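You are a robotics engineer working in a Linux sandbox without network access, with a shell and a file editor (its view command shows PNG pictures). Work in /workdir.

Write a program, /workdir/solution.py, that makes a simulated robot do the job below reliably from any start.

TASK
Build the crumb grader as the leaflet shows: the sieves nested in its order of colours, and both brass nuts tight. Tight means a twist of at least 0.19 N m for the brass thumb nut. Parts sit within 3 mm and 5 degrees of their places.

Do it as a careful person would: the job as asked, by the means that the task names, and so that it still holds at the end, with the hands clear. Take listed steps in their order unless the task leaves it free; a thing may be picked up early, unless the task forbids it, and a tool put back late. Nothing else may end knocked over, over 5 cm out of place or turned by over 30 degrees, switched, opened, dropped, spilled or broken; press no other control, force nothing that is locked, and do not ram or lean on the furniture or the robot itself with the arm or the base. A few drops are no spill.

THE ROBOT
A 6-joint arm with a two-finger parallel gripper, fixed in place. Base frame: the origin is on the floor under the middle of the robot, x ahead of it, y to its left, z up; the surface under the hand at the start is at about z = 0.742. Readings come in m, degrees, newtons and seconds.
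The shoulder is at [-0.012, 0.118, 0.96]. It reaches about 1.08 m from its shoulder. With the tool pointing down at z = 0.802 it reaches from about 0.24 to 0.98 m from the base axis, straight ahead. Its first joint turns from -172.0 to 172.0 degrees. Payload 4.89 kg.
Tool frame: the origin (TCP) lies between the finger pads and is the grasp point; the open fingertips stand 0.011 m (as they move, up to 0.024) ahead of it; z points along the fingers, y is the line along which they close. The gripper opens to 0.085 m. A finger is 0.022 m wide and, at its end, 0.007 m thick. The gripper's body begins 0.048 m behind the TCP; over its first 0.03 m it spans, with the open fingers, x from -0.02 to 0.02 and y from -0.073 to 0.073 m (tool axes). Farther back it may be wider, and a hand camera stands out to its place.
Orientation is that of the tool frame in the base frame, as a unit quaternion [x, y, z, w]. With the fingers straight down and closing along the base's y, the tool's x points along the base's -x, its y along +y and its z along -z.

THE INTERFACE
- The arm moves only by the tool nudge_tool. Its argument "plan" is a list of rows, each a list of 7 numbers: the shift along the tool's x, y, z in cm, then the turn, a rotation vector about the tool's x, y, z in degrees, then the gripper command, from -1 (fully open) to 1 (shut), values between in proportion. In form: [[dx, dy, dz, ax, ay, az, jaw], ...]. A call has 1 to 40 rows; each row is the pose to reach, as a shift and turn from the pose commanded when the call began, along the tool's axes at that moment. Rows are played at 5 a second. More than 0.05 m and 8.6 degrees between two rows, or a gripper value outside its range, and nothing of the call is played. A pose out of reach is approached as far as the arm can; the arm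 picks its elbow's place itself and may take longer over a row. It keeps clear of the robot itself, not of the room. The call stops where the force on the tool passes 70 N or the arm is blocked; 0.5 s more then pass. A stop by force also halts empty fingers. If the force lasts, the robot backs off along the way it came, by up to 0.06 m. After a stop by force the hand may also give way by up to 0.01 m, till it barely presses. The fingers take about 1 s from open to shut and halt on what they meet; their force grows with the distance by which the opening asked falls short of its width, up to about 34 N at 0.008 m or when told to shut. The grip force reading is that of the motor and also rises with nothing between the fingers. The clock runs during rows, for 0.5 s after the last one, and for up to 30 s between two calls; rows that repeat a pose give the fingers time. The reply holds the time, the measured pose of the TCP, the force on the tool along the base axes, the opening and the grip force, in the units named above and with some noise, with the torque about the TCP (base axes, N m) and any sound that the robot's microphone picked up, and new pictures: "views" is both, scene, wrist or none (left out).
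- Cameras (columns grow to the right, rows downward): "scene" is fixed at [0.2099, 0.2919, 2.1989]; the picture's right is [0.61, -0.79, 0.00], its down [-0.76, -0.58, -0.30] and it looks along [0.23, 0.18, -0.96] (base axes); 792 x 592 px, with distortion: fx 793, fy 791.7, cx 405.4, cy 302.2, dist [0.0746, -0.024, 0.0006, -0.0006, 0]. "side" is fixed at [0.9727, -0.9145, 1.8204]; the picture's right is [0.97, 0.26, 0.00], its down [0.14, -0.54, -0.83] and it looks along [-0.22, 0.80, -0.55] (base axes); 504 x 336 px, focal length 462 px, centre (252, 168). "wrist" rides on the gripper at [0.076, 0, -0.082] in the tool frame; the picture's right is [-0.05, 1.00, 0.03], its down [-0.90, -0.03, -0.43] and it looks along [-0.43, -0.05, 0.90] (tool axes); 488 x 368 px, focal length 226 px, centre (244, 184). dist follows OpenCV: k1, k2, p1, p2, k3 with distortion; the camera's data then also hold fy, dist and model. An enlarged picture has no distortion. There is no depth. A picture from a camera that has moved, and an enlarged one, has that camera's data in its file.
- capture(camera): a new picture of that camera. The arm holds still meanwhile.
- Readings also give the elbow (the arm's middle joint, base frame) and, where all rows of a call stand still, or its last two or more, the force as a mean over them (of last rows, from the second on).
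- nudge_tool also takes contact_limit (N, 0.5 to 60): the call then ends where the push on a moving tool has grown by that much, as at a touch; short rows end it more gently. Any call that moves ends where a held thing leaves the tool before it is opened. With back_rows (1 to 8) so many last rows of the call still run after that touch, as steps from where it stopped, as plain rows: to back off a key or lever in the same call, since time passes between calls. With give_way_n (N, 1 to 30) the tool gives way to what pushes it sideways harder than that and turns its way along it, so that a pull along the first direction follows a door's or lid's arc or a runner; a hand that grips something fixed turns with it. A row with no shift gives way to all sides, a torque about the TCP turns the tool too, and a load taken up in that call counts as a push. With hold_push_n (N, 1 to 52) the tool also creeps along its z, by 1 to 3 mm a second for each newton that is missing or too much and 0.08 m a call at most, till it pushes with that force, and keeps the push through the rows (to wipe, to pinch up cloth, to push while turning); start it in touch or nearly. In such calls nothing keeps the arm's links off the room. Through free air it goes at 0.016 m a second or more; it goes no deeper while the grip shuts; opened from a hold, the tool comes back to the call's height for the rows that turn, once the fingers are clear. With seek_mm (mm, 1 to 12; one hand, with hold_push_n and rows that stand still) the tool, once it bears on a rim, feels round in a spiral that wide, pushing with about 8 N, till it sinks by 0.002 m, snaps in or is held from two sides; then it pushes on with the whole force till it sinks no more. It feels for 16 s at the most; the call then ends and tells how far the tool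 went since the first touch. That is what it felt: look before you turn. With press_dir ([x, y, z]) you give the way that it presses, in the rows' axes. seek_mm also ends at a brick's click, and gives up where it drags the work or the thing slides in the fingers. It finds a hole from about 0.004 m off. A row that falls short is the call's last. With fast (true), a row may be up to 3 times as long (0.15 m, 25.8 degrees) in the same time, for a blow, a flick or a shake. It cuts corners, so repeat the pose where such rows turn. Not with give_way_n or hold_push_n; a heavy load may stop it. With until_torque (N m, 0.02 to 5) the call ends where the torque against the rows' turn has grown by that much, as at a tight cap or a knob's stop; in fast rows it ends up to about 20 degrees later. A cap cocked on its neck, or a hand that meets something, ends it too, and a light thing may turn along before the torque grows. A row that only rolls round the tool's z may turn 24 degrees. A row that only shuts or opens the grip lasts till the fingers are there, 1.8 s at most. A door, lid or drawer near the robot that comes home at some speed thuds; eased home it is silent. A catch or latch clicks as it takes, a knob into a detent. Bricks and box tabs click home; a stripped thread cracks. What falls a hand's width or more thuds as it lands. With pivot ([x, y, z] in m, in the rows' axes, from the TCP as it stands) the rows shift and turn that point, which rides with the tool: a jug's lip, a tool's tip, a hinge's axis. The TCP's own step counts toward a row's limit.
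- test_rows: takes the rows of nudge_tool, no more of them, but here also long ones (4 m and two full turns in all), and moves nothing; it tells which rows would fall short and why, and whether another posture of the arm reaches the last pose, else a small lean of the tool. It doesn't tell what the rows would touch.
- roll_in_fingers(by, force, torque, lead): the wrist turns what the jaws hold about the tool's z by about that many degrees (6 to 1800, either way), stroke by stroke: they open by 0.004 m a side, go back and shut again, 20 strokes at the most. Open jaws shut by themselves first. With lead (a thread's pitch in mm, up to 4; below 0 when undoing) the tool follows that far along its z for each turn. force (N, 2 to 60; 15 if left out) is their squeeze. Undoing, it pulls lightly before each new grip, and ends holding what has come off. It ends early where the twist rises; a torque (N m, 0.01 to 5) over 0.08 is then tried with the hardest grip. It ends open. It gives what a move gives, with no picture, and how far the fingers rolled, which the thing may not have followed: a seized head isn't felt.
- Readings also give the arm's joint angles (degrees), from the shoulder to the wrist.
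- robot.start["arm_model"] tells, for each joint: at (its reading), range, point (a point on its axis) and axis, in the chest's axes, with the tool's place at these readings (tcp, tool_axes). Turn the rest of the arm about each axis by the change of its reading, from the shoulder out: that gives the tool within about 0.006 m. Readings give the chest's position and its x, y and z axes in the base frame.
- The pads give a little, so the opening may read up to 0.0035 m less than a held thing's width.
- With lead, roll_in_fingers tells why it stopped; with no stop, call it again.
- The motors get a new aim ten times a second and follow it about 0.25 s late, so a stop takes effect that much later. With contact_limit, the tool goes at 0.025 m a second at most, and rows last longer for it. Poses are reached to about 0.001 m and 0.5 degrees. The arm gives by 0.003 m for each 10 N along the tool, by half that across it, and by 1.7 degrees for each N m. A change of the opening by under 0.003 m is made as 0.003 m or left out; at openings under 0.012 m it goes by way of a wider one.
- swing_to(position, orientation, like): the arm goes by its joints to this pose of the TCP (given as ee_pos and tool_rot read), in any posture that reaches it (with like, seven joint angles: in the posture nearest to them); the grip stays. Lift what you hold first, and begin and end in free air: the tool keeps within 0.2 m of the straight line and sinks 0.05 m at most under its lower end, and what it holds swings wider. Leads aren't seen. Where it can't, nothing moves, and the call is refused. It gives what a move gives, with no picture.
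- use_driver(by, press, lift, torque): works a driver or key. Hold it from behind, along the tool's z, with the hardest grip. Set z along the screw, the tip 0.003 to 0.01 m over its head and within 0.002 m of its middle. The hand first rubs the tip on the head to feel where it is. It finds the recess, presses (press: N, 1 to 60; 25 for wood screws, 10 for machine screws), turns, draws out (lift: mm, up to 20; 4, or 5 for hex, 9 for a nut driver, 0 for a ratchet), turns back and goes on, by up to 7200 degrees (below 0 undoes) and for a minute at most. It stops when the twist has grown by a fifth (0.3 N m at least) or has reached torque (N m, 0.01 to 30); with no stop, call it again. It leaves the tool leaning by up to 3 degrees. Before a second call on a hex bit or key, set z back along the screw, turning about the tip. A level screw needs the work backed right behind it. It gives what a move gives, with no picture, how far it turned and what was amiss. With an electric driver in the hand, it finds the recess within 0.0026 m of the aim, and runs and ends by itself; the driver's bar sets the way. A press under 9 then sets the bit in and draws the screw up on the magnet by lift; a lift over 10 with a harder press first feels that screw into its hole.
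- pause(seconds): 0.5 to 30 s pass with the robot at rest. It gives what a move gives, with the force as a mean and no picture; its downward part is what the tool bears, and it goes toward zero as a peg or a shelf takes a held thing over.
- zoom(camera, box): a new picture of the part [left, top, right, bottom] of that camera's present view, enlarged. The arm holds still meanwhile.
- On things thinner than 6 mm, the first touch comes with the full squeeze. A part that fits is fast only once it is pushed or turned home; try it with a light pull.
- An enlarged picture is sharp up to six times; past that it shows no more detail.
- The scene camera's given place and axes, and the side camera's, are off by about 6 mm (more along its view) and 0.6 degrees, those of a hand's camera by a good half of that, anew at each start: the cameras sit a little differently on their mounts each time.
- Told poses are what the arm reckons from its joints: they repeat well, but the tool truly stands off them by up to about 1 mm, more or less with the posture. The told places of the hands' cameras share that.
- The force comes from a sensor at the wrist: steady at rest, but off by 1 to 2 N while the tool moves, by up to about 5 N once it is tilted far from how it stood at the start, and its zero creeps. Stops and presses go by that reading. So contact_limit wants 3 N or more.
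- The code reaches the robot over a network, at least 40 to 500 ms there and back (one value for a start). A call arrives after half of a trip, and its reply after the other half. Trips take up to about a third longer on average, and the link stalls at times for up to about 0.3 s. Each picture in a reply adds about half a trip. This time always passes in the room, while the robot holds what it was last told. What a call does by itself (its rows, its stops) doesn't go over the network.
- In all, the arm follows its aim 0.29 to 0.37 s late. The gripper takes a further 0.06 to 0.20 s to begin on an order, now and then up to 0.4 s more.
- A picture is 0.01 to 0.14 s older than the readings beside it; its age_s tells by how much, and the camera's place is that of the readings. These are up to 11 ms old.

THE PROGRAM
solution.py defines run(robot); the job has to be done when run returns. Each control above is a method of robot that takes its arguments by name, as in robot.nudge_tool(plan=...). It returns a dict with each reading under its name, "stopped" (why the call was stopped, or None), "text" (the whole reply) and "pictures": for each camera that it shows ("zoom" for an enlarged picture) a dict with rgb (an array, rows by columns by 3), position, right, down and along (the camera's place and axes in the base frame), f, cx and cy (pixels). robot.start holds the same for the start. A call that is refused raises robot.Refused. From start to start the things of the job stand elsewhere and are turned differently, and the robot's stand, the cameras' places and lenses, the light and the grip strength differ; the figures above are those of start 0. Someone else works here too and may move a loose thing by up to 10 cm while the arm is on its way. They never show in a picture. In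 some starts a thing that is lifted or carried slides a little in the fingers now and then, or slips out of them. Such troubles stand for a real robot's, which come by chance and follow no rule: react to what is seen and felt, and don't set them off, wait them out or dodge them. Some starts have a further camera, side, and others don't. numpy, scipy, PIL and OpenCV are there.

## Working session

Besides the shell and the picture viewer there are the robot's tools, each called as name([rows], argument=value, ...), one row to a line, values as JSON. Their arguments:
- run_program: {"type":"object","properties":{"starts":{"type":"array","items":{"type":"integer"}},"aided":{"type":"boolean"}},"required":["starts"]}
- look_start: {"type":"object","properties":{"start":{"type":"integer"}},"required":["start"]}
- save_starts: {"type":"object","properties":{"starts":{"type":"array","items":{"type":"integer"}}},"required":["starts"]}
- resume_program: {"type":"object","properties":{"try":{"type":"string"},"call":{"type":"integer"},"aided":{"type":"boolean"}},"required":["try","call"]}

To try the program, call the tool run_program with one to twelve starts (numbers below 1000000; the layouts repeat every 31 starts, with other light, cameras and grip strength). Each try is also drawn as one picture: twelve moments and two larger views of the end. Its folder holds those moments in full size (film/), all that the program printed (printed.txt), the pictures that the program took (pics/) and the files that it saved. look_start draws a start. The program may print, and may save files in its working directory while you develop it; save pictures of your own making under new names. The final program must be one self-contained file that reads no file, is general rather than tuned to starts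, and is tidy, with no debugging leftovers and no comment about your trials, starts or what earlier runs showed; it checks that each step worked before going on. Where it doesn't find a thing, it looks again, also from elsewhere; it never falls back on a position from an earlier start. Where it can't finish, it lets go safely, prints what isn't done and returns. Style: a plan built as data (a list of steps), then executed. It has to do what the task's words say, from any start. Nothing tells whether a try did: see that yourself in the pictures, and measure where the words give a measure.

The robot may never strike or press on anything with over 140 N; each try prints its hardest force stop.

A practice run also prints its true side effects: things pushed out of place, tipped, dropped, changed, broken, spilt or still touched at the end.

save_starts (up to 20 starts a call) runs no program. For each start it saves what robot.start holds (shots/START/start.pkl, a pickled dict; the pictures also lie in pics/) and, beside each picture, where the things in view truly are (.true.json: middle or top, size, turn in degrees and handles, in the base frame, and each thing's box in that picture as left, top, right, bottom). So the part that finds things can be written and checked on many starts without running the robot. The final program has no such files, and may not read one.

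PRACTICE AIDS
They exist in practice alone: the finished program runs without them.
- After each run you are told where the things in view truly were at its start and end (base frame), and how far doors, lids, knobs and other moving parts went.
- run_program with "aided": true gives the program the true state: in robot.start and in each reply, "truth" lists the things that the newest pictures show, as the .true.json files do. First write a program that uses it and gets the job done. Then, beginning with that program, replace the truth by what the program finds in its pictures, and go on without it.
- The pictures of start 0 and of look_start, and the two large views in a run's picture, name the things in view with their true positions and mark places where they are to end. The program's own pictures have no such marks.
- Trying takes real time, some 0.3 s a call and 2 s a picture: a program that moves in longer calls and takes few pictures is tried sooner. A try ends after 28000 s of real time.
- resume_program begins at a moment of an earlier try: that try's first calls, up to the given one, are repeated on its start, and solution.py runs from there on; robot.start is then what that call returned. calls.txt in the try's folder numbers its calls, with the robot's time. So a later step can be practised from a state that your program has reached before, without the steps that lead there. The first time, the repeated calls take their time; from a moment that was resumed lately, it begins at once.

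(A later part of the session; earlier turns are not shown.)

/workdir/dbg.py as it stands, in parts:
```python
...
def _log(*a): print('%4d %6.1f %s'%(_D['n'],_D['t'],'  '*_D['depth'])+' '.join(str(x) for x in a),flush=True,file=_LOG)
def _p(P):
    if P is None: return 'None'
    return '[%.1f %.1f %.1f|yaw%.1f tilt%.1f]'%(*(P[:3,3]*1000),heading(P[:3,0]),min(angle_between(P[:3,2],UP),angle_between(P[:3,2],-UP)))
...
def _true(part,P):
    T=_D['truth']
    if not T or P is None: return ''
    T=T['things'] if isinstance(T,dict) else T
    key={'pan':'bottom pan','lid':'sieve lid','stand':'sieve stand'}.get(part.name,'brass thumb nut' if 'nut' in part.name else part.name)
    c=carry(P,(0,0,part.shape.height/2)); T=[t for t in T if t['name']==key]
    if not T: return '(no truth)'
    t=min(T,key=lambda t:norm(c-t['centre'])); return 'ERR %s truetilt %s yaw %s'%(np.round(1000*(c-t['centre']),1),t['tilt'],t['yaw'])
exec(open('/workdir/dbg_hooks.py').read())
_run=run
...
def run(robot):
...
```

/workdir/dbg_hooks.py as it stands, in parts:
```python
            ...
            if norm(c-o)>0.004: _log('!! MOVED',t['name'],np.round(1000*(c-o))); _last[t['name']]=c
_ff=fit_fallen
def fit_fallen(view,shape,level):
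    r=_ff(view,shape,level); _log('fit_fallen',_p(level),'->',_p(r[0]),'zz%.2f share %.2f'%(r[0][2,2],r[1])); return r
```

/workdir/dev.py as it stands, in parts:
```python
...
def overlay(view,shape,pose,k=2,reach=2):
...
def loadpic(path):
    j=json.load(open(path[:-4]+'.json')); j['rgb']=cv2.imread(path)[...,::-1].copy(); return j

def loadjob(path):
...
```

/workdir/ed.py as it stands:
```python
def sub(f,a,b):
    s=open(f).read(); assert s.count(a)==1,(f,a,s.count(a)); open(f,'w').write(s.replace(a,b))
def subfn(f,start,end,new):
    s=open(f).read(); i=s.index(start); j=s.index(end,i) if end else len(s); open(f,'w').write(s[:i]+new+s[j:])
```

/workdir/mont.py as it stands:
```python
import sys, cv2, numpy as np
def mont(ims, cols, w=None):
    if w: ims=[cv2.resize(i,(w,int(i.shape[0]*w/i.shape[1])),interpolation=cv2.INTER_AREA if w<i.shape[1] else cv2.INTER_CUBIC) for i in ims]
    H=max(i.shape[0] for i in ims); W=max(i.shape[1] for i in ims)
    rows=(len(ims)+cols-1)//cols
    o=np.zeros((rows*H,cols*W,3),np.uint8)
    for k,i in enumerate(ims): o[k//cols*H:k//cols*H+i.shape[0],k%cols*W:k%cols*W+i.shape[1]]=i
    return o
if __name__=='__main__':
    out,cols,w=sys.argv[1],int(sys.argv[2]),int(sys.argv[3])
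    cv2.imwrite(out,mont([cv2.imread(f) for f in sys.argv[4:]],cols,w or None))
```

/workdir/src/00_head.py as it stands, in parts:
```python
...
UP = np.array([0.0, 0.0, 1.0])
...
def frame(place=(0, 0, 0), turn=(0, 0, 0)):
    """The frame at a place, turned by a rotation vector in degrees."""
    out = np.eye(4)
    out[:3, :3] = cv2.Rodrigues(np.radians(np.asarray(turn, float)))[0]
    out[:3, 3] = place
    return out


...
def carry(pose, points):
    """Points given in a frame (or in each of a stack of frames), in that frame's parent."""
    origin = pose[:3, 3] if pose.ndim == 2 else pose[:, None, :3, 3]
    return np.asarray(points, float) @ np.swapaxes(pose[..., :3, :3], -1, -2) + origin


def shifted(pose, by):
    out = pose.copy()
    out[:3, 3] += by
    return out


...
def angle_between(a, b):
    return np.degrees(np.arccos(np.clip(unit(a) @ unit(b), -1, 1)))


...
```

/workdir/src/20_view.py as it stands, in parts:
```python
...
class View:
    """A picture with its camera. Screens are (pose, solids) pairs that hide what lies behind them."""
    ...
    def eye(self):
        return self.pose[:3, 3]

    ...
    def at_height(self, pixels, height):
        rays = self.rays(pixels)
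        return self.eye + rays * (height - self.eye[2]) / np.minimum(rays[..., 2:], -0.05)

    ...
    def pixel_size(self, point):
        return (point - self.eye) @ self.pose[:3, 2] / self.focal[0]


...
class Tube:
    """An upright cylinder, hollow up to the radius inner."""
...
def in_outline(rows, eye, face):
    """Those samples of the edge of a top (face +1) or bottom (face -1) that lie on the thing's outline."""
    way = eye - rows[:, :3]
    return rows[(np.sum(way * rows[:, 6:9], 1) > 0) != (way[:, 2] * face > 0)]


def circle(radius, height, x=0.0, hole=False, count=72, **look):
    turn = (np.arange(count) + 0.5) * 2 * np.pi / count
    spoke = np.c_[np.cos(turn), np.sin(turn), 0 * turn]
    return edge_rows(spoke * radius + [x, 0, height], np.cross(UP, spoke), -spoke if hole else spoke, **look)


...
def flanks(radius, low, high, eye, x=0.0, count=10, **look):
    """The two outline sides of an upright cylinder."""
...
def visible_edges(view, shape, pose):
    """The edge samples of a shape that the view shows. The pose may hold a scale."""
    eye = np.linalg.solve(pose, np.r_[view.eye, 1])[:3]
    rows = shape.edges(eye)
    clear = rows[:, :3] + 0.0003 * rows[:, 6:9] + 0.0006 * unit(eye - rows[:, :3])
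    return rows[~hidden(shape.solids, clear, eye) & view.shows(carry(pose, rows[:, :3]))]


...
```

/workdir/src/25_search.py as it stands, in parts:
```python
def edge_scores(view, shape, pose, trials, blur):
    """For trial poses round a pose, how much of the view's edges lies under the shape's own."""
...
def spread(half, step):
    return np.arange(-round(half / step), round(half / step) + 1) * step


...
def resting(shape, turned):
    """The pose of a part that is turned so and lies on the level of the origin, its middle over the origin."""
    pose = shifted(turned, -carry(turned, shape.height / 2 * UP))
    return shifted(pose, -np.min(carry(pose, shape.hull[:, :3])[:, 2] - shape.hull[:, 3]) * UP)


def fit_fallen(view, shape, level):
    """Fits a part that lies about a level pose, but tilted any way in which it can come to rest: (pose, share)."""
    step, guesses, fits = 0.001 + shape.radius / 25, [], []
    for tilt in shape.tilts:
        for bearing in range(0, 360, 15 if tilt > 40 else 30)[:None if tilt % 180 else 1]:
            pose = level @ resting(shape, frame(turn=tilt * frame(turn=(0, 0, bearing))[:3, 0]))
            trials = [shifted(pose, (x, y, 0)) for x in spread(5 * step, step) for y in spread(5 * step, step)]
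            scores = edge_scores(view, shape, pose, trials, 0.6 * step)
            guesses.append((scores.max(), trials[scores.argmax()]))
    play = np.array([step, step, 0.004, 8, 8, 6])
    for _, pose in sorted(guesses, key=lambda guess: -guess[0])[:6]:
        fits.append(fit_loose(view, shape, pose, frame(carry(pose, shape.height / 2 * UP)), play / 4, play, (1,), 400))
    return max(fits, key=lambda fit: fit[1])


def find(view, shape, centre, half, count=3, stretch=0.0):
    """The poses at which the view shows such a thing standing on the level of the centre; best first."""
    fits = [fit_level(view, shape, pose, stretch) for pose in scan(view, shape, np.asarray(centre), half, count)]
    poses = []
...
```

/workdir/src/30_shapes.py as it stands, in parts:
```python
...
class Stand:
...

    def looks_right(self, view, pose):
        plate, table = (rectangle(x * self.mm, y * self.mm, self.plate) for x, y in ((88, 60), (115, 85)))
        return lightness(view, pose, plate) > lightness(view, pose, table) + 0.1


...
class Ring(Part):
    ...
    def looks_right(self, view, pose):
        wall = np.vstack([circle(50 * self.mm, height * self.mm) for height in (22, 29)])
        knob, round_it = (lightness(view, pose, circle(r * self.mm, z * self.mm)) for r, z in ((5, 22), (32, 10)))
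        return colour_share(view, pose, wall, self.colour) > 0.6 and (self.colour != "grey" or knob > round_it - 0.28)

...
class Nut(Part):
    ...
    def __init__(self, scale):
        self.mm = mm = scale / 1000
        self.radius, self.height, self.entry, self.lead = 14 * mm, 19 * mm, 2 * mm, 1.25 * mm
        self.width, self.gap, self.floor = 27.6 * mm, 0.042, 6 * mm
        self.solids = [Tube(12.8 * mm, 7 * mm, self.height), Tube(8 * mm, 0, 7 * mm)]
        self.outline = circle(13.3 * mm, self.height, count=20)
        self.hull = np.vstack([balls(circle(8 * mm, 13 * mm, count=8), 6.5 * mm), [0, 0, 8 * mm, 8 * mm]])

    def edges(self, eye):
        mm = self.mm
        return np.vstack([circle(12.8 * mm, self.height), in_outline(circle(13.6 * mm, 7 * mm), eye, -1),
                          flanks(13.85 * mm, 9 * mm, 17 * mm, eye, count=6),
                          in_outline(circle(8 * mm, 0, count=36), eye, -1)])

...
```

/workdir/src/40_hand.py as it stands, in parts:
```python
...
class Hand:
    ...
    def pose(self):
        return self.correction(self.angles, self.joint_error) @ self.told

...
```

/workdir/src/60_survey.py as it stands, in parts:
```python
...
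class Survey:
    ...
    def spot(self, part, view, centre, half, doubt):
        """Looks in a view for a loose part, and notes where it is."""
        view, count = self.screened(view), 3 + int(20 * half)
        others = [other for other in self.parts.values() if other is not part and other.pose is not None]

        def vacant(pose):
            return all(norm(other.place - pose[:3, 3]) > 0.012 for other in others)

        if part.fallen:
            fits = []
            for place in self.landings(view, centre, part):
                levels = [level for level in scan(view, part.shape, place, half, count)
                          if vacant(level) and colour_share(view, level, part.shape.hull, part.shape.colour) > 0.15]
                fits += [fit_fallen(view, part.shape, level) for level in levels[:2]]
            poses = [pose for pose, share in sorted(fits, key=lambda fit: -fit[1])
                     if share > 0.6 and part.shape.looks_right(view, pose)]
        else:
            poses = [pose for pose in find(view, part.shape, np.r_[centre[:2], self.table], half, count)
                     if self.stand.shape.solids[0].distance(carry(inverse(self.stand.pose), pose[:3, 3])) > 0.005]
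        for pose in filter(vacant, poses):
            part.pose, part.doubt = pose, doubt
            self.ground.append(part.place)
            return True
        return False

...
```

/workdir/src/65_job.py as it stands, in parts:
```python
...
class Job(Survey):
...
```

```bash
cd /workdir && grep -E "DROPPED|spot\(|measure\(|set_aside|real slip|!!|search|measure_grip" runs/042_start25/log.txt | sed 's/View,\[[^]]*\],//; s/truetilt/tt/; s/  */ /g' | cut -c1-190; cat t_drag.out
```

```text
 297 774.3 set_aside()
 300 783.0 measure_grip() -> None grip[-0.3 0.3 28.9|yaw-75.0 tilt0.3] op27.2 ERR [-0.3 -0.6 -0.5] tt 0 yaw -80.0 cpu0.0
 307 800.1 spot(second nut,0.0250,0.0010) -> True [483.2 372.8 743.8|yaw0.0 tilt0.0]ERR [-0.8 -0.2 -0.8] tt 0 yaw -80.0 cpu0.1
 314 815.1 measure_grip() -> None grip[0.5 0.2 29.8|yaw-59.9 tilt0.1] op26.8 ERR [-0.8 -0.5 -0.6] tt 0 yaw -79.0 cpu0.0
 321 835.9 DROPPED ERR [ 38.3 3. 123.1] tt 0 yaw -16.0
 326 848.6 spot(second nut,0.0300,0.0020) -> True [467.0 298.0 744.1|yaw-0.0 tilt3.2]ERR [-0.5 0.1 -0.5] tt 0 yaw -16.0 cpu4.0
 328 859.6 spot(second nut,0.0250,0.0010) -> True [467.4 298.1 743.8|yaw0.0 tilt0.0]ERR [-0.6 0.1 -0.8] tt 0 yaw -16.0 cpu0.1
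 335 876.7 measure_grip() -> None grip[-0.0 0.4 29.7|yaw-75.0 tilt0.3] op27.2 ERR [-1.2 -0.2 -0.5] tt 0 yaw -15.0 cpu0.0
 340 891.8 DROPPED ERR [-41.4 46.3 102.3] tt 90 yaw 156.0
 345 904.1 spot(second nut,0.0300,0.0020) -> False [500.1 300.5 743.8|yaw-143.9 tilt0.0] cpu0.0
 345 904.1 search(second nut)
 346 904.1 spot(second nut,0.2000,0.0030) -> True [541.6 267.8 757.5|yaw-26.2 tilt87.5]ERR [-0.7 0.4 -0.1] tt 90 yaw 156.0 cpu3.7
 348 911.8 spot(second nut,0.0300,0.0020) -> True [541.0 268.0 756.3|yaw-23.4 tilt88.3]ERR [-0.9 0.5 -1.4] tt 90 yaw 156.0 cpu4.5
 350 923.0 measure(second nut,View) -> True in stand [-94.8 -173.9 -149.8|yaw-43.5 tilt89.8] ERR [-1.1 0.5 -0.8] tt 90 yaw 156.0 cpu0.0
 357 938.2 measure_grip() -> None grip[-9.4 0.2 27.5|yaw-110.9 tilt49.1] op27.2 ERR [-1.4 0.1 -0.7] tt 90 yaw 156.0 cpu0.0
 358 941.6 set_aside()
 360 946.7 measure_grip() -> None grip[-9.4 0.5 28.3|yaw-111.4 tilt47.7] op27.2 ERR [-1.1 0.1 -0.3] tt 1 yaw -143.0 cpu0.0
 367 965.0 spot(second nut,0.0300,0.0020) -> True [563.5 233.0 743.7|yaw-0.0 tilt3.2]ERR [ 0.2 0.6 -0.9] tt 0 yaw -144.0 cpu4.7
 369 973.1 spot(second nut,0.0250,0.0010) -> True [562.7 232.1 743.8|yaw-0.0 tilt0.0]ERR [-0.3 0.1 -0.8] tt 0 yaw -144.0 cpu0.1
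 377 990.9 measure_grip() -> None grip[0.9 0.4 29.8|yaw-90.1 tilt0.5] op27.2 ERR [-1.3 -0.2 -0.7] tt 0 yaw -143.0 cpu0.0
 382 1001.9 DROPPED ERR [-1. -0.9 -0.7] tt 21 yaw -125.0
 387 1014.0 spot(second nut,0.0300,0.0020) -> False [499.9 300.3 743.8|yaw19.9 tilt0.0] cpu0.0
 387 1014.0 search(second nut)
 388 1014.0 spot(second nut,0.2000,0.0030) -> True [425.7 271.7 742.2|yaw2.0 tilt2.8]ERR [ -75.9 -26.4 -120.4] tt 21 yaw -125.0 cpu3.5
 390 1021.6 spot(second nut,0.0300,0.0020) -> True [424.1 273.2 739.8|yaw4.7 tilt5.6]ERR [ -77.5 -25.5 -122.9] tt 21 yaw -125.0 cpu4.4
 392 1029.2 measure(second nut,View) -> True in stand [-202.9 -130.2 -167.6|yaw-14.9 tilt4.8] ERR [ -77.4 -25.5 -123.3] tt 21 yaw -125.0 cpu0.8
 399 1044.8 measure_grip() -> None grip[0.8 0.3 29.8|yaw-59.9 tilt3.1] op27.2 ERR [-0.4 -0.4 -5.2] tt 180 yaw 120.0 cpu0.8
 400 1049.0 set_aside()
 402 1051.3 measure_grip() -> None grip[0.9 0.3 29.8|yaw-59.9 tilt2.8] op27.2 ERR [-0.5 -0.4 -5.2] tt 178 yaw 120.0 cpu0.8
 409 1069.8 spot(second nut,0.0300,0.0020) -> True [421.6 273.2 740.3|yaw1.3 tilt5.5]ERR [-0.6 -0.2 -4.3] tt 180 yaw 118.0 cpu4.7
 411 1077.7 measure(second nut,View) -> True in stand [-205.0 -129.8 -166.6|yaw-18.3 tilt2.6] ERR [-0.5 -0.4 -4.2] tt 180 yaw 118.0 cpu0.9
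 420 1097.3 measure_grip() -> None grip[-0.1 0.3 30.1|yaw-45.1 tilt0.6] op26.4 ERR [-0.7 -0.6 -4.9] tt 180 yaw 119.0 cpu0.9
 425 1113.0 DROPPED ERR [ 31.9 -251.8 8. ] tt 0 yaw -51.0
 430 1125.5 spot(second nut,0.0300,0.0020) -> False [499.9 299.8 743.8|yaw-157.6 tilt0.0] cpu0.0
 430 1125.5 search(second nut)
 431 1125.5 spot(second nut,0.2000,0.0030) -> False None cpu0.2
 433 1130.4 spot(second nut,0.6500,0.0060) -> True [694.5 469.4 770.4|yaw-13.4 tilt47.7]ERR [-11.2 2.5 18.7] tt 90 yaw -148.0 cpu8.3
 435 1143.8 spot(second nut,0.0300,0.0020) -> True [706.9 451.8 759.6|yaw32.2 tilt88.5]ERR [-0.1 -1.2 1.4] tt 90 yaw -148.0 cpu4.4
 437 1151.0 measure(second nut,View) -> True in stand [123.8 -56.3 -150.0|yaw13.0 tilt86.9] ERR [ 0.6 -0.9 -1.6] tt 90 yaw -148.0 cpu0.7
 437 1151.0 !! take(second nut) the second nut can't be reached
 441 1160.4 spot(second nut,0.0300,0.0020) -> True [707.0 453.0 756.6|yaw31.7 tilt88.6]ERR [-0. -0.1 -1.2] tt 90 yaw -148.0 cpu4.7
 443 1168.2 measure(second nut,View) -> True in stand [123.7 -55.3 -150.7|yaw11.4 tilt87.7] ERR [-0.1 -0.2 -1.3] tt 90 yaw -148.0 cpu0.8
 443 1168.2 !! take(second nut) the second nut can't be reached
 447 1177.0 spot(second nut,0.0300,0.0020) -> True [707.1 452.9 755.2|yaw31.9 tilt89.0]ERR [ 0.1 -0.1 -2.6] tt 90 yaw -148.0 cpu4.8
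 449 1184.8 measure(second nut,View) -> True in stand [124.1 -55.2 -151.8|yaw11.7 tilt88.2] ERR [ 0.3 0.1 -2.6] tt 90 yaw -148.0 cpu0.8
 449 1184.8 !! take(second nut) the second nut can't be reached
 453 1195.7 spot(second nut,0.0300,0.0020) -> True [706.9 452.7 759.1|yaw32.3 tilt89.8]ERR [-0.2 -0.3 1.1] tt 90 yaw -148.0 cpu4.7
 455 1203.3 measure(second nut,View) -> True in stand [123.2 -55.5 -147.7|yaw12.7 tilt90.0] ERR [-0.4 -0.5 1.2] tt 90 yaw -148.0 cpu1.0
 455 1203.3 !! take(second nut) the second nut can't be reached
3 ['bar grasp False drag (array([0.001, 0.001, 0.03 ]), 28, 15, array([-0.057, -0.057,  0.   ])) 0.8s']
4 ['bar grasp True drag (array([ 0.001, -0.001,  0.03 ]), 28, 0, array([-0.08,  0.  ,  0.  ])) 0.8s']
7 ['bar grasp True drag (array([0.002, 0.   , 0.03 ]), 28, 65, array([-0.106,  0.028,  0.   ])) 0.8s']
8 ['bar grasp True drag (array([0.002, 0.   , 0.03 ]), 28, 5, array([-0.14,  0.  ,  0.  ])) 0.8s']
13 ['bar grasp False drag (array([-0.001, -0.002,  0.03 ]), 28, 30, array([-0.078, -0.078,  0.   ])) 0.7s']
17 ['bar grasp True drag (array([0.002, 0.001, 0.03 ]), 28, 25, array([-0.078, -0.078,  0.   ])) 0.8s']
18 ['bar grasp True drag (array([-0.001, -0.001,  0.03 ]), 28, 15, array([-0.057, -0.057,  0.   ])) 0.7s']
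21 ['bar grasp True drag (array([ 0.002, -0.   ,  0.03 ]), 28, 5, array([-0.106, -0.028,  0.   ])) 0.8s']
23 ['bar grasp True drag (array([-0.001,  0.001,  0.03 ]), 28, 20, array([-0.095, -0.055,  0.   ])) 0.7s']
24 ['bar grasp True drag (array([-0.001,  0.001,  0.03 ]), 28, 15, array([-0.057, -0.057,  0.   ])) 0.8s']
25 ['bar grasp True drag (array([0.001, 0.001, 0.03 ]), 28, 0, array([-0.052, -0.03 ,  0.   ])) 0.7s']
26 ['bar grasp False drag (array([0.079, 0.013, 0.033]), 55, -5, array([-0.251,  0.067,  0.   ])) 1.0s']
28 ['bar grasp True drag (array([-0.002,  0.   ,  0.03 ]), 28, 0, array([-0.028, -0.028,  0.   ])) 0.8s']
30 ['bar grasp False drag (array([0.   , 0.002, 0.03 ]), 28, 10, array([-0.164, -0.044,  0.   ])) 0.5s']
```

```bash
cd /workdir && ls runs/042_start25/o*.jpg | tr '\n' ' ' | sed 's/runs\/042_start25\///g'; ls runs/042_start25/pics | grep png | tr '\n' ' '; python3 mont.py /tmp/m.png 3 500 runs/042_start25/o390* runs/042_start25/o392* runs/042_start25/o399* runs/042_start25/o367* runs/042_start25/o377* runs/042_start25/o435*
```

```text
o300_001.jpg o307_002.jpg o314_003.jpg o326_004.jpg o328_005.jpg o335_006.jpg o345_007.jpg o346_008.jpg o348_009.jpg o350_010.jpg o357_011.jpg o360_012.jpg o367_013.jpg o369_014.jpg o377_015.jpg o387_016.jpg o388_017.jpg o390_018.jpg o392_019.jpg o399_020.jpg o402_021.jpg o409_022.jpg o411_023.jpg o420_024.jpg o430_025.jpg o431_026.jpg o433_027.jpg o435_028.jpg o437_029.jpg o441_030.jpg o443_031.jpg o447_032.jpg o449_033.jpg o453_034.jpg o455_035.jpg 350_zoom.png 357_zoom.png 365_zoom.png 372_wrist.png 377_zoom.png 380_zoom.png 387_zoom.png 392_wrist.png 397_zoom.png 398_wrist.png 401_zoom.png 403_zoom.png 410_zoom.png 413_zoom.png 421_zoom.png 423_zoom.png 431_zoom.png 436_wrist.png 442_zoom.png 443_wrist.png 445_zoom.png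 447_zoom.png 454_zoom.png 457_zoom.png 465_zoom.png 467_zoom.png 476_zoom.png 481_wrist.png 487_zoom.png 488_wrist.png 490_scene.png 492_zoom.png 494_zoom.png 498_zoom.png 500_zoom.png 504_zoom.png 506_zoom.png 511_zoom.png 513_zoom.png 
```

View /tmp/m.png

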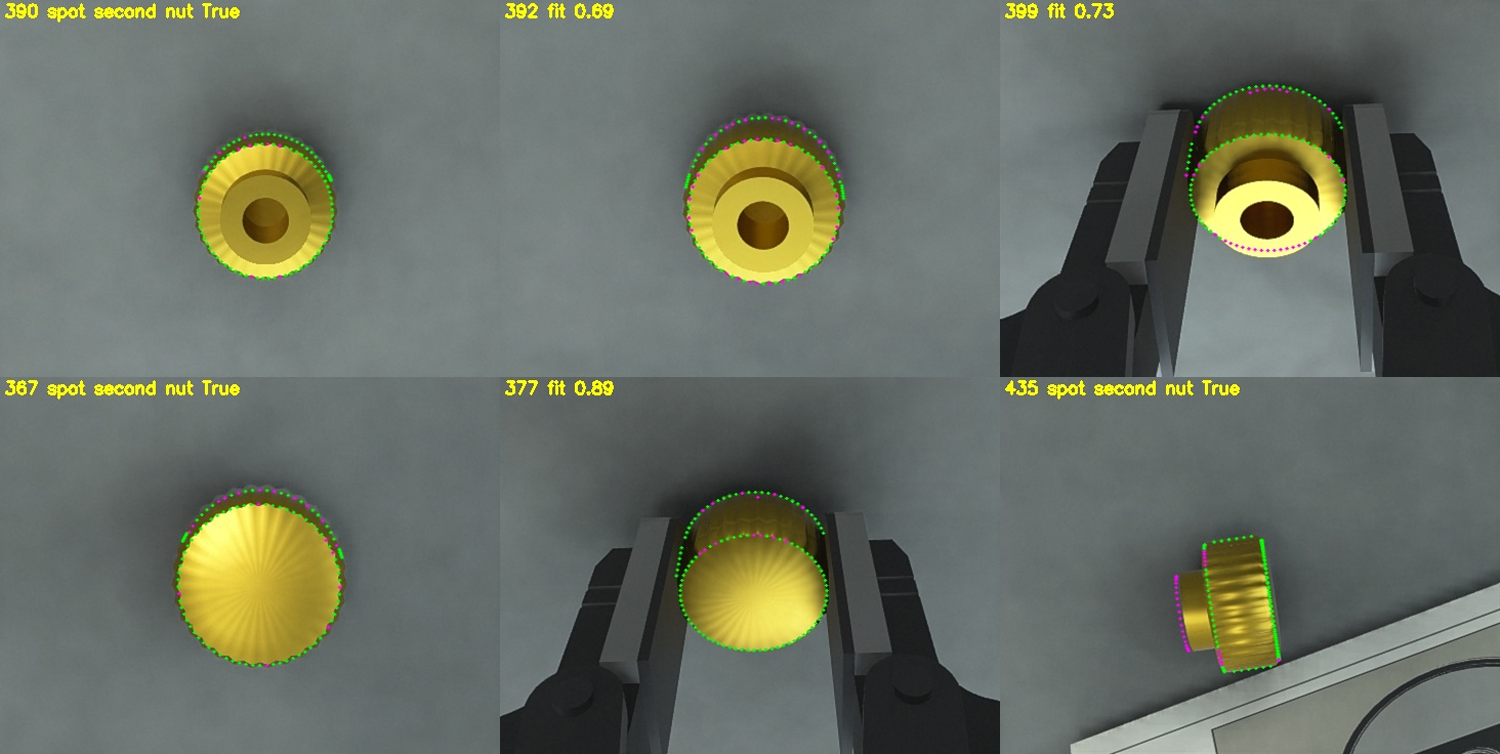

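View /workdir/runs/042_start25/film.png

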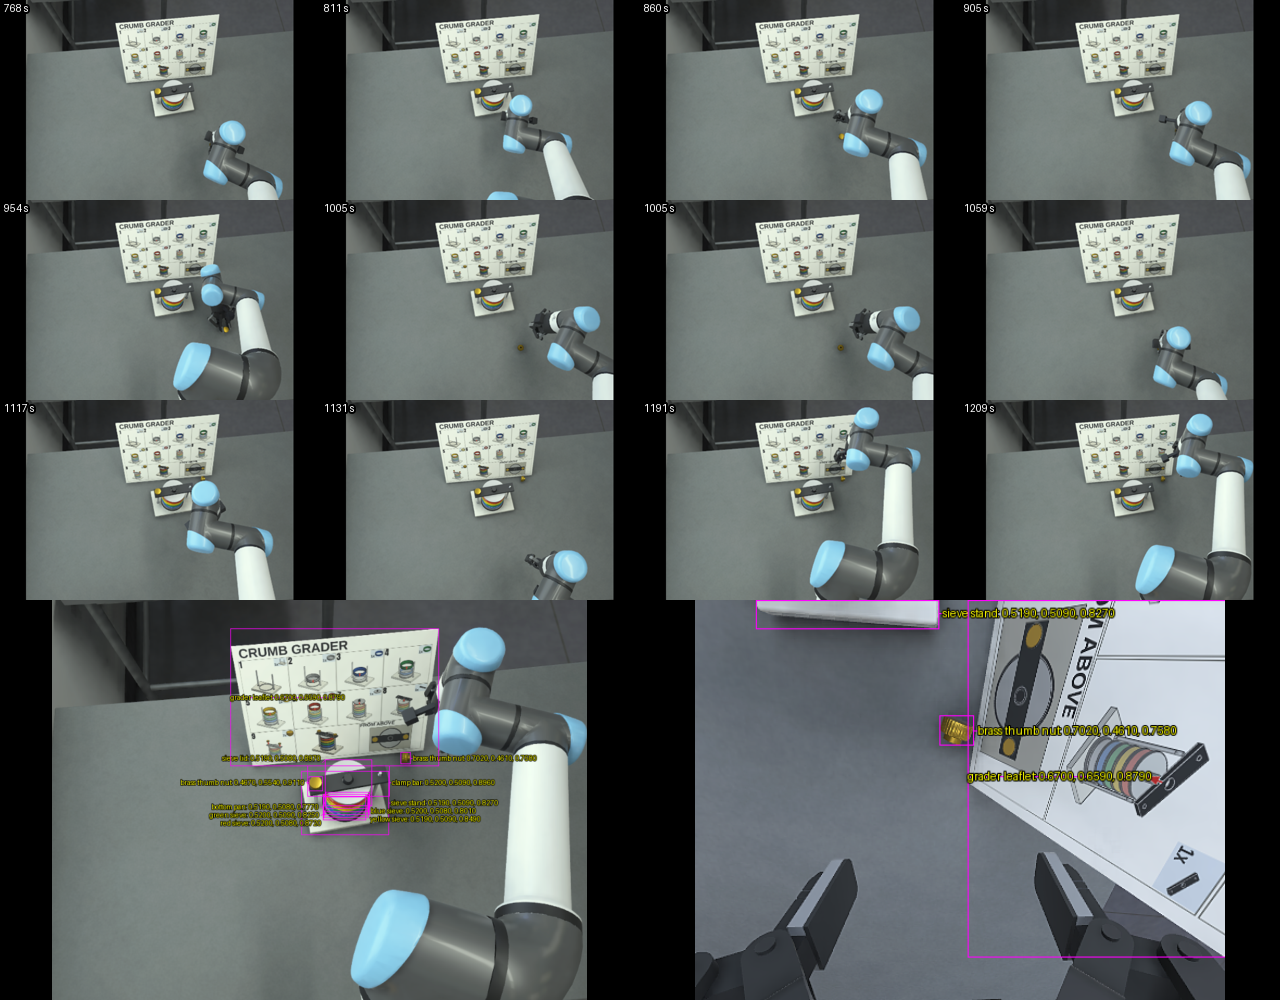

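```bash
cd /workdir && cat ed.py dev.py && tail -3 runs/042_start25/calls.txt && ls runs/042_start25/*.pkl && python3 - <<'E'
import json,glob,collections
c=collections.Counter()
for f in glob.glob('/workdir/shots/*/pics/*scene*.true.json'):
    T=json.load(open(f)); T=T['things'] if isinstance(T,dict) else T
    for t in T: c[t['name'],t.get('tilt')]+=1
print(c)
E
```

```text
def sub(f,a,b):
    s=open(f).read(); assert s.count(a)==1,(f,a,s.count(a)); open(f,'w').write(s.replace(a,b))
def subfn(f,start,end,new):
    s=open(f).read(); i=s.index(start); j=s.index(end,i) if end else len(s); open(f,'w').write(s[:i]+new+s[j:])
import glob,pickle
exec(''.join(open(f).read() for f in sorted(glob.glob('/workdir/src/*.py'))))
from mont import mont
np.set_printoptions(precision=4,suppress=True,linewidth=200)
def overlay(view,shape,pose,k=2,reach=2):
    im=cv2.resize(np.ascontiguousarray(view.rgb[...,::-1]),None,fx=k,fy=k,interpolation=cv2.INTER_CUBIC)
    rows=visible_edges(view,shape,pose)
    if not len(rows): return im
    px,n=edge_pixels(view,rows,pose); q,_,w=find_edges(view,rows,pose,reach)
    for a,b,c,r in zip(px,q,w,rows):
        ok=c>.3*r[10] and norm(a-b)<1.2
        cv2.circle(im,tuple(int(v) for v in np.round(((a+.5)*k-.5)*8)),10,(0,255,0) if ok else (255,0,255),-1,cv2.LINE_AA,3)
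    return im
import json
def loadpic(path):
    j=json.load(open(path[:-4]+'.json')); j['rgb']=cv2.imread(path)[...,::-1].copy(); return j

def loadjob(path):
    e,start=pickle.load(open(path,'rb')); seen={}
    def dec(o):
        if isinstance(o,tuple) and o[:1]==('@',):
            if o[2] not in seen:
                c=globals()[o[1]]; x=seen[o[2]]=c.__new__(c); vars(x).update({k:dec(v) for k,v in o[3].items()})
                if isinstance(x,(Part,Stand)): x.__init__(1000*x.mm,*([x.colour] if c is Ring else []))
            return seen[o[2]]
        if isinstance(o,dict): return {k:dec(v) for k,v in o.items()}
        if isinstance(o,list): return [dec(v) for v in o]
        return o
    job=dec(e); job.hand.robot=type('R',(),dict(start=start)); return job
454 1203.3 s nudge_tool
455 1203.8 s zoom
456 1208.3 s nudge_tool
runs/042_start25/state_296.pkl
runs/042_start25/state_304.pkl
runs/042_start25/state_321.pkl
runs/042_start25/state_323.pkl
runs/042_start25/state_340.pkl
runs/042_start25/state_342.pkl
runs/042_start25/state_382.pkl
runs/042_start25/state_384.pkl
runs/042_start25/state_425.pkl
runs/042_start25/state_427.pkl
runs/042_start25/state_437.pkl
runs/042_start25/state_443.pkl
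runs/042_start25/state_449.pkl
runs/042_start25/state_455.pkl
Counter({('brass thumb nut', 0): 120, ('sieve stand', 0): 60, ('bottom pan', 0): 60, ('blue sieve', 0): 60, ('green sieve', 0): 60, ('yellow sieve', 0): 60, ('red sieve', 0): 60, ('sieve lid', 0): 60, ('clamp bar', 0): 60, ('grader leaflet', 0): 12})
```

```bash
cd /workdir && export OPENBLAS_NUM_THREADS=1 && python3 - <<'E'
from ed import *
subfn('src/30_shapes.py','''        return np.vstack([circle(12.8 * mm, self.height), in_outline(circle(13.6''','''    def looks_right(self, view, pose):
        head =''','''        collar = circle(8.3 * mm, 0, count=36)
        underside = [collar, circle(4.3 * mm, 0, hole=True, count=36)] if eye[2] < 0 else [in_outline(collar, eye, -1)]
        return np.vstack([circle(12.8 * mm, self.height), in_outline(circle(13.6 * mm, 7 * mm), eye, -1),
                          flanks(13.85 * mm, 9 * mm, 17 * mm, eye, count=6), *underside])

''')
sub('src/25_search.py','''    return max(fits, key=lambda fit: fit[1])


def find(''','''    return max(fits, key=lambda fit: (fit[1] - 0.5) * len(visible_edges(view, shape, fit[0])))


def find(''')
E
cat > t_fall.py <<'E'
from dev import *
import sys,time
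j=loadjob('runs/042_start25/state_425.pkl'); p=j.parts['second nut']; ims=[]
_fl=fit_loose
def fit_loose(view,shape,*a):
    r=_fl(view,shape,*a); L.append('%.0f:%.2fx%d'%(angle_between(r[0][:3,2],UP),r[1],len(visible_edges(view,shape,r[0])))); return r
for n in ['445_zoom','447_zoom','465_zoom','467_zoom','377_zoom','380_zoom','421_zoom','401_zoom','403_zoom','492_zoom','494_zoom','500_zoom']:
    v=View(loadpic('runs/042_start25/pics/%s.png'%n)); v.pose=v.pose@j.hand.wrist_error; L=[]
    p.fallen=True; c=v.at_height(v.size/2,j.table+.01); t0=time.time()
    r=j.spot(p,v,c,.03,.002); print(n,r,p.place,'%.0f'%angle_between(p.pose[:3,2],UP),' '.join(sorted(set(L),key=lambda s:-float(s.split(':')[1][:4]))[:7]),'%.1f'%(time.time()-t0))
    cv2.imwrite('/tmp/f_%s.png'%n,overlay(v,p.shape,p.pose,1)[60:310,110:380]); ims.append('/tmp/f_%s.png'%n)
import subprocess; subprocess.run(['python3','mont.py','/tmp/m.png','6','270']+ims)
E
python3 t_fall.py
```

```text
445_zoom True [0.4251 0.2726 0.7636] 179  4.6
447_zoom True [0.4254 0.2723 0.7648] 180  4.9
465_zoom True [0.4218 0.2741 0.7402] 5  4.7
467_zoom True [0.4217 0.2746 0.7399] 5  5.3
377_zoom True [0.4681 0.2994 0.744 ] 1  4.1
380_zoom True [0.4688 0.2994 0.7437] 3  4.3
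421_zoom True [0.5638 0.2338 0.7439] 3  4.7
401_zoom True [0.5412 0.2684 0.7559] 88  4.9
403_zoom True [0.5414 0.2684 0.7582] 90  4.7
492_zoom True [0.7069 0.4525 0.7604] 91  4.5
494_zoom True [0.6936 0.4742 0.7594] 89  4.7
500_zoom True [0.7071 0.4538 0.7558] 88  4.8
```

View /tmp/m.png

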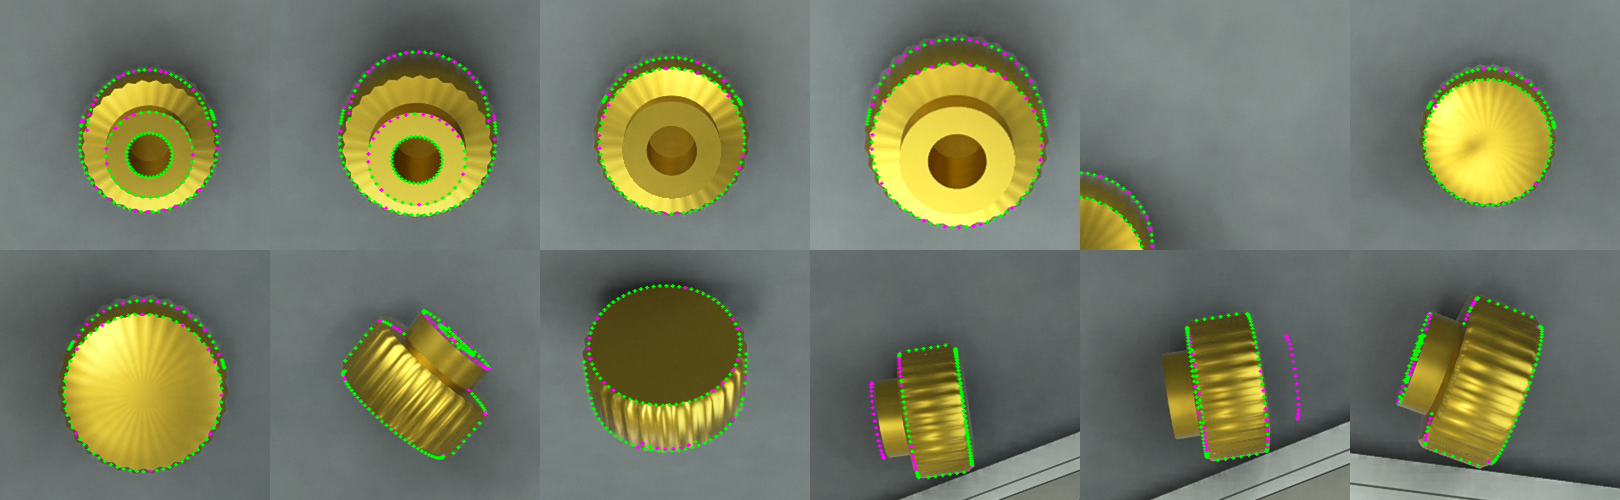

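```bash
cd /workdir && export OPENBLAS_NUM_THREADS=1 && python3 - <<'E'
from dev import *
j=loadjob('runs/042_start25/state_425.pkl'); p=j.parts['second nut']; print(p.shape.mm)
out=[]
for n in ['494_zoom','500_zoom','467_zoom']:
    v=View(loadpic('runs/042_start25/pics/%s.png'%n)); v.pose=v.pose@j.hand.wrist_error
    c=v.at_height(v.size/2,j.table+.014); print(n,'model mm per px',v.pixel_size(c)/p.shape.mm, 'per big px',v.pixel_size(c)/p.shape.mm/3)
    out.append(cv2.resize(v.rgb[84:284,144:344,::-1],None,fx=3,fy=3,interpolation=cv2.INTER_CUBIC))
cv2.imwrite('/tmp/m.png',np.hstack(out))
E
```

```text
0.000988689430326831
494_zoom model mm per px 0.200853652708292 per big px 0.06695121756943066
500_zoom model mm per px 0.17571956326469423 per big px 0.05857318775489808
467_zoom model mm per px 0.1500412430279426 per big px 0.05001374767598087
```

View /tmp/m.png

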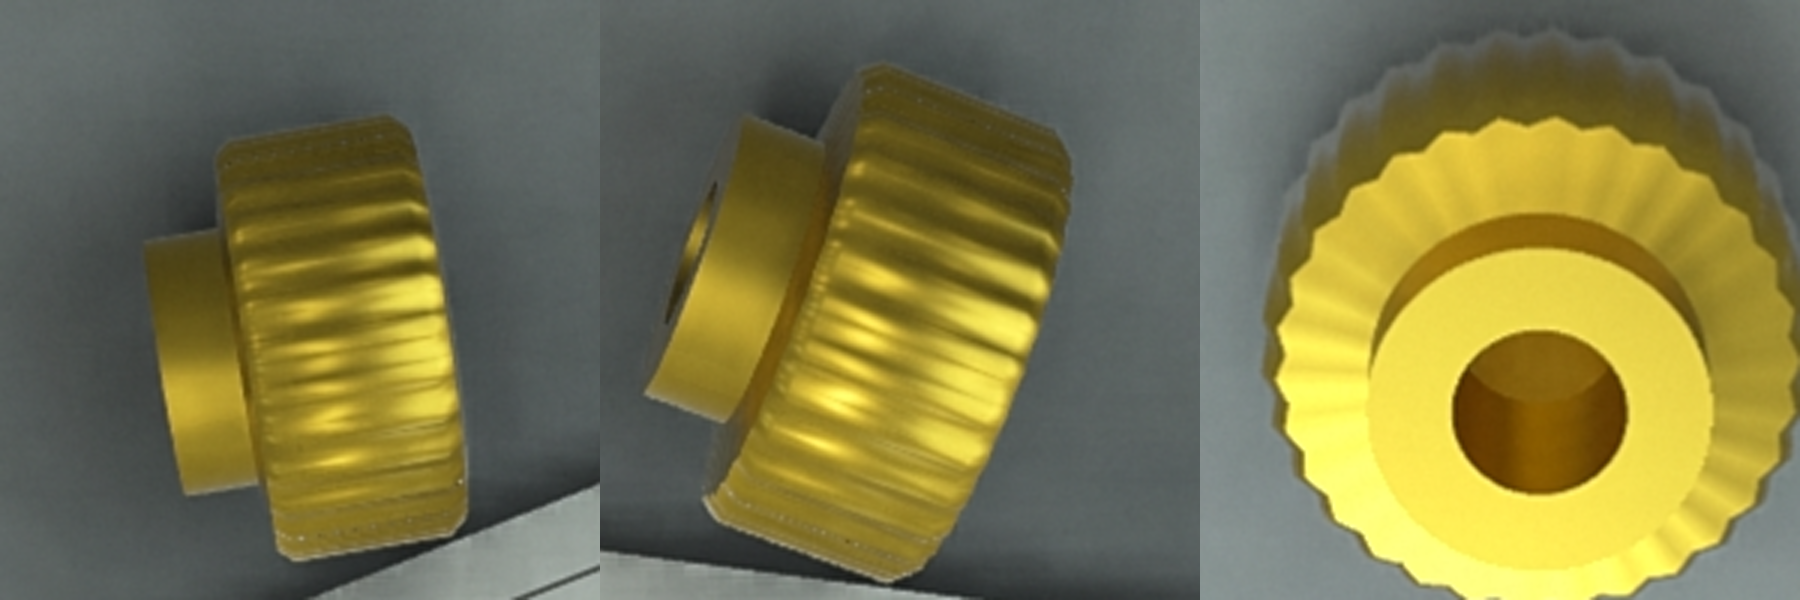

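```bash
cd /workdir && export OPENBLAS_NUM_THREADS=1 && python3 - <<'E'
from ed import *
subfn('src/30_shapes.py','''        collar = circle(8.3 * mm''','''    def looks_right(self, view, pose):
        head =''','''        collar = circle(8.55 * mm, mm, count=36)
        underside = [collar, circle(4.25 * mm, mm, hole=True, count=36)] if eye[2] < 0 else [in_outline(collar, eye, -1)]
        return np.vstack([circle(12.8 * mm, self.height), in_outline(circle(13.6 * mm, 7 * mm), eye, -1), *underside,
                          flanks(13.85 * mm, 9 * mm, 17 * mm, eye, count=6), flanks(8.55 * mm, 2 * mm, 5 * mm, eye, count=4)])

''')
sub('src/30_shapes.py','Tube(8 * mm, 0, 7 * mm)]','Tube(8 * mm, mm, 7 * mm)]')
subfn('src/25_search.py','def fit_fallen(','def find(','''def fit_fallen(view, shape, level):
    """Fits a part that lies about a level pose, tilted each way in which it can come to rest: (support, pose) pairs."""
    step = 0.001 + shape.radius / 25
    play, shifts = np.array([step, step, 0.004, 8, 8, 6]), spread(5 * step, step)
    for tilt in shape.tilts:
        guesses = []
        for bearing in range(0, 360, 15 if tilt > 40 else 30) if tilt % 180 else [0]:
            pose = level @ resting(shape, frame(turn=tilt * frame(turn=(0, 0, bearing))[:3, 0]))
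            trials = [shifted(pose, (x, y, 0)) for x in shifts for y in shifts]
            scores = edge_scores(view, shape, pose, trials, 0.6 * step)
            guesses.append((scores.max(), trials[scores.argmax()]))
        for _, pose in sorted(guesses, key=lambda guess: -guess[0])[:3]:
            pose, share = fit_loose(view, shape, pose, frame(carry(pose, shape.height / 2 * UP)), play / 4, play, (1,), 400)
            if share > 0.6 and shape.looks_right(view, pose):
                yield (share - 0.45) * len(visible_edges(view, shape, pose)), pose


''')
sub('src/60_survey.py','''                fits += [fit_fallen(view, part.shape, level) for level in levels[:2]]
            poses = [pose for pose, share in sorted(fits, key=lambda fit: -fit[1])
                     if share > 0.6 and part.shape.looks_right(view, pose)]
''','''                fits += [fit for level in levels[:2] for fit in fit_fallen(view, part.shape, level)]
            poses = [pose for _, pose in sorted(fits, key=lambda fit: -fit[0])]
''')
subfn('dbg_hooks.py','def fit_fallen(',None,'''def fit_fallen(view,shape,level):
    r=list(_ff(view,shape,level)); _log('fit_fallen',_p(level),'->',' '.join('%.0f:%.0f'%(angle_between(p[:3,2],UP),s) for s,p in r)); return r
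''')
subfn('t_fall.py','_fl=fit_loose','for n in','''_ff=fit_fallen
def _f(*a):
    r=list(_ff(*a)); L.extend('%.0f:%04.1f'%(angle_between(p[:3,2],UP),s) for s,p in r); return r
Job.spot.__globals__['fit_fallen']=_f
''')
E
python3 t_fall.py
```

```text
445_zoom True [0.4249 0.2729 0.7633] 179 179:66.9 179:66.5 6:43.9 6:39.9 29:22.6 5.8
447_zoom True [0.4253 0.2725 0.7652] 178 178:65.4 178:64.7 2:33.5 5:28.9 5.3
465_zoom True [0.4229 0.2734 0.7636] 180 180:68.3 180:65.3 5:47.5 5:45.9 5.0
467_zoom True [0.4216 0.2747 0.7605] 179 179:33.9 179:33.6 5:29.9 1:26.3 5.5
377_zoom True [0.4681 0.2994 0.744 ] 1 1:39.7 2:33.7 4.6
380_zoom True [0.4688 0.2994 0.7437] 3 3:53.6 9:24.5 50:22.8 6.4
421_zoom True [0.5638 0.2338 0.7439] 3 3:43.9 0:40.9 5.5
401_zoom True [0.5412 0.2686 0.7566] 87 87:34.7 87:32.7 87:29.1 87:28.0 5.4
403_zoom True [0.5414 0.2684 0.7582] 90 90:46.4 90:45.2 4.9
492_zoom True [0.7068 0.4525 0.7605] 91 91:60.0 91:51.5 5.0
494_zoom True [0.7068 0.4522 0.7605] 92 92:71.4 92:70.6 93:46.2 88:26.7 89:25.1 5.1
500_zoom True [0.7068 0.4522 0.7606] 90 90:53.0 86:42.7 86:29.2 86:27.6 5.6
```

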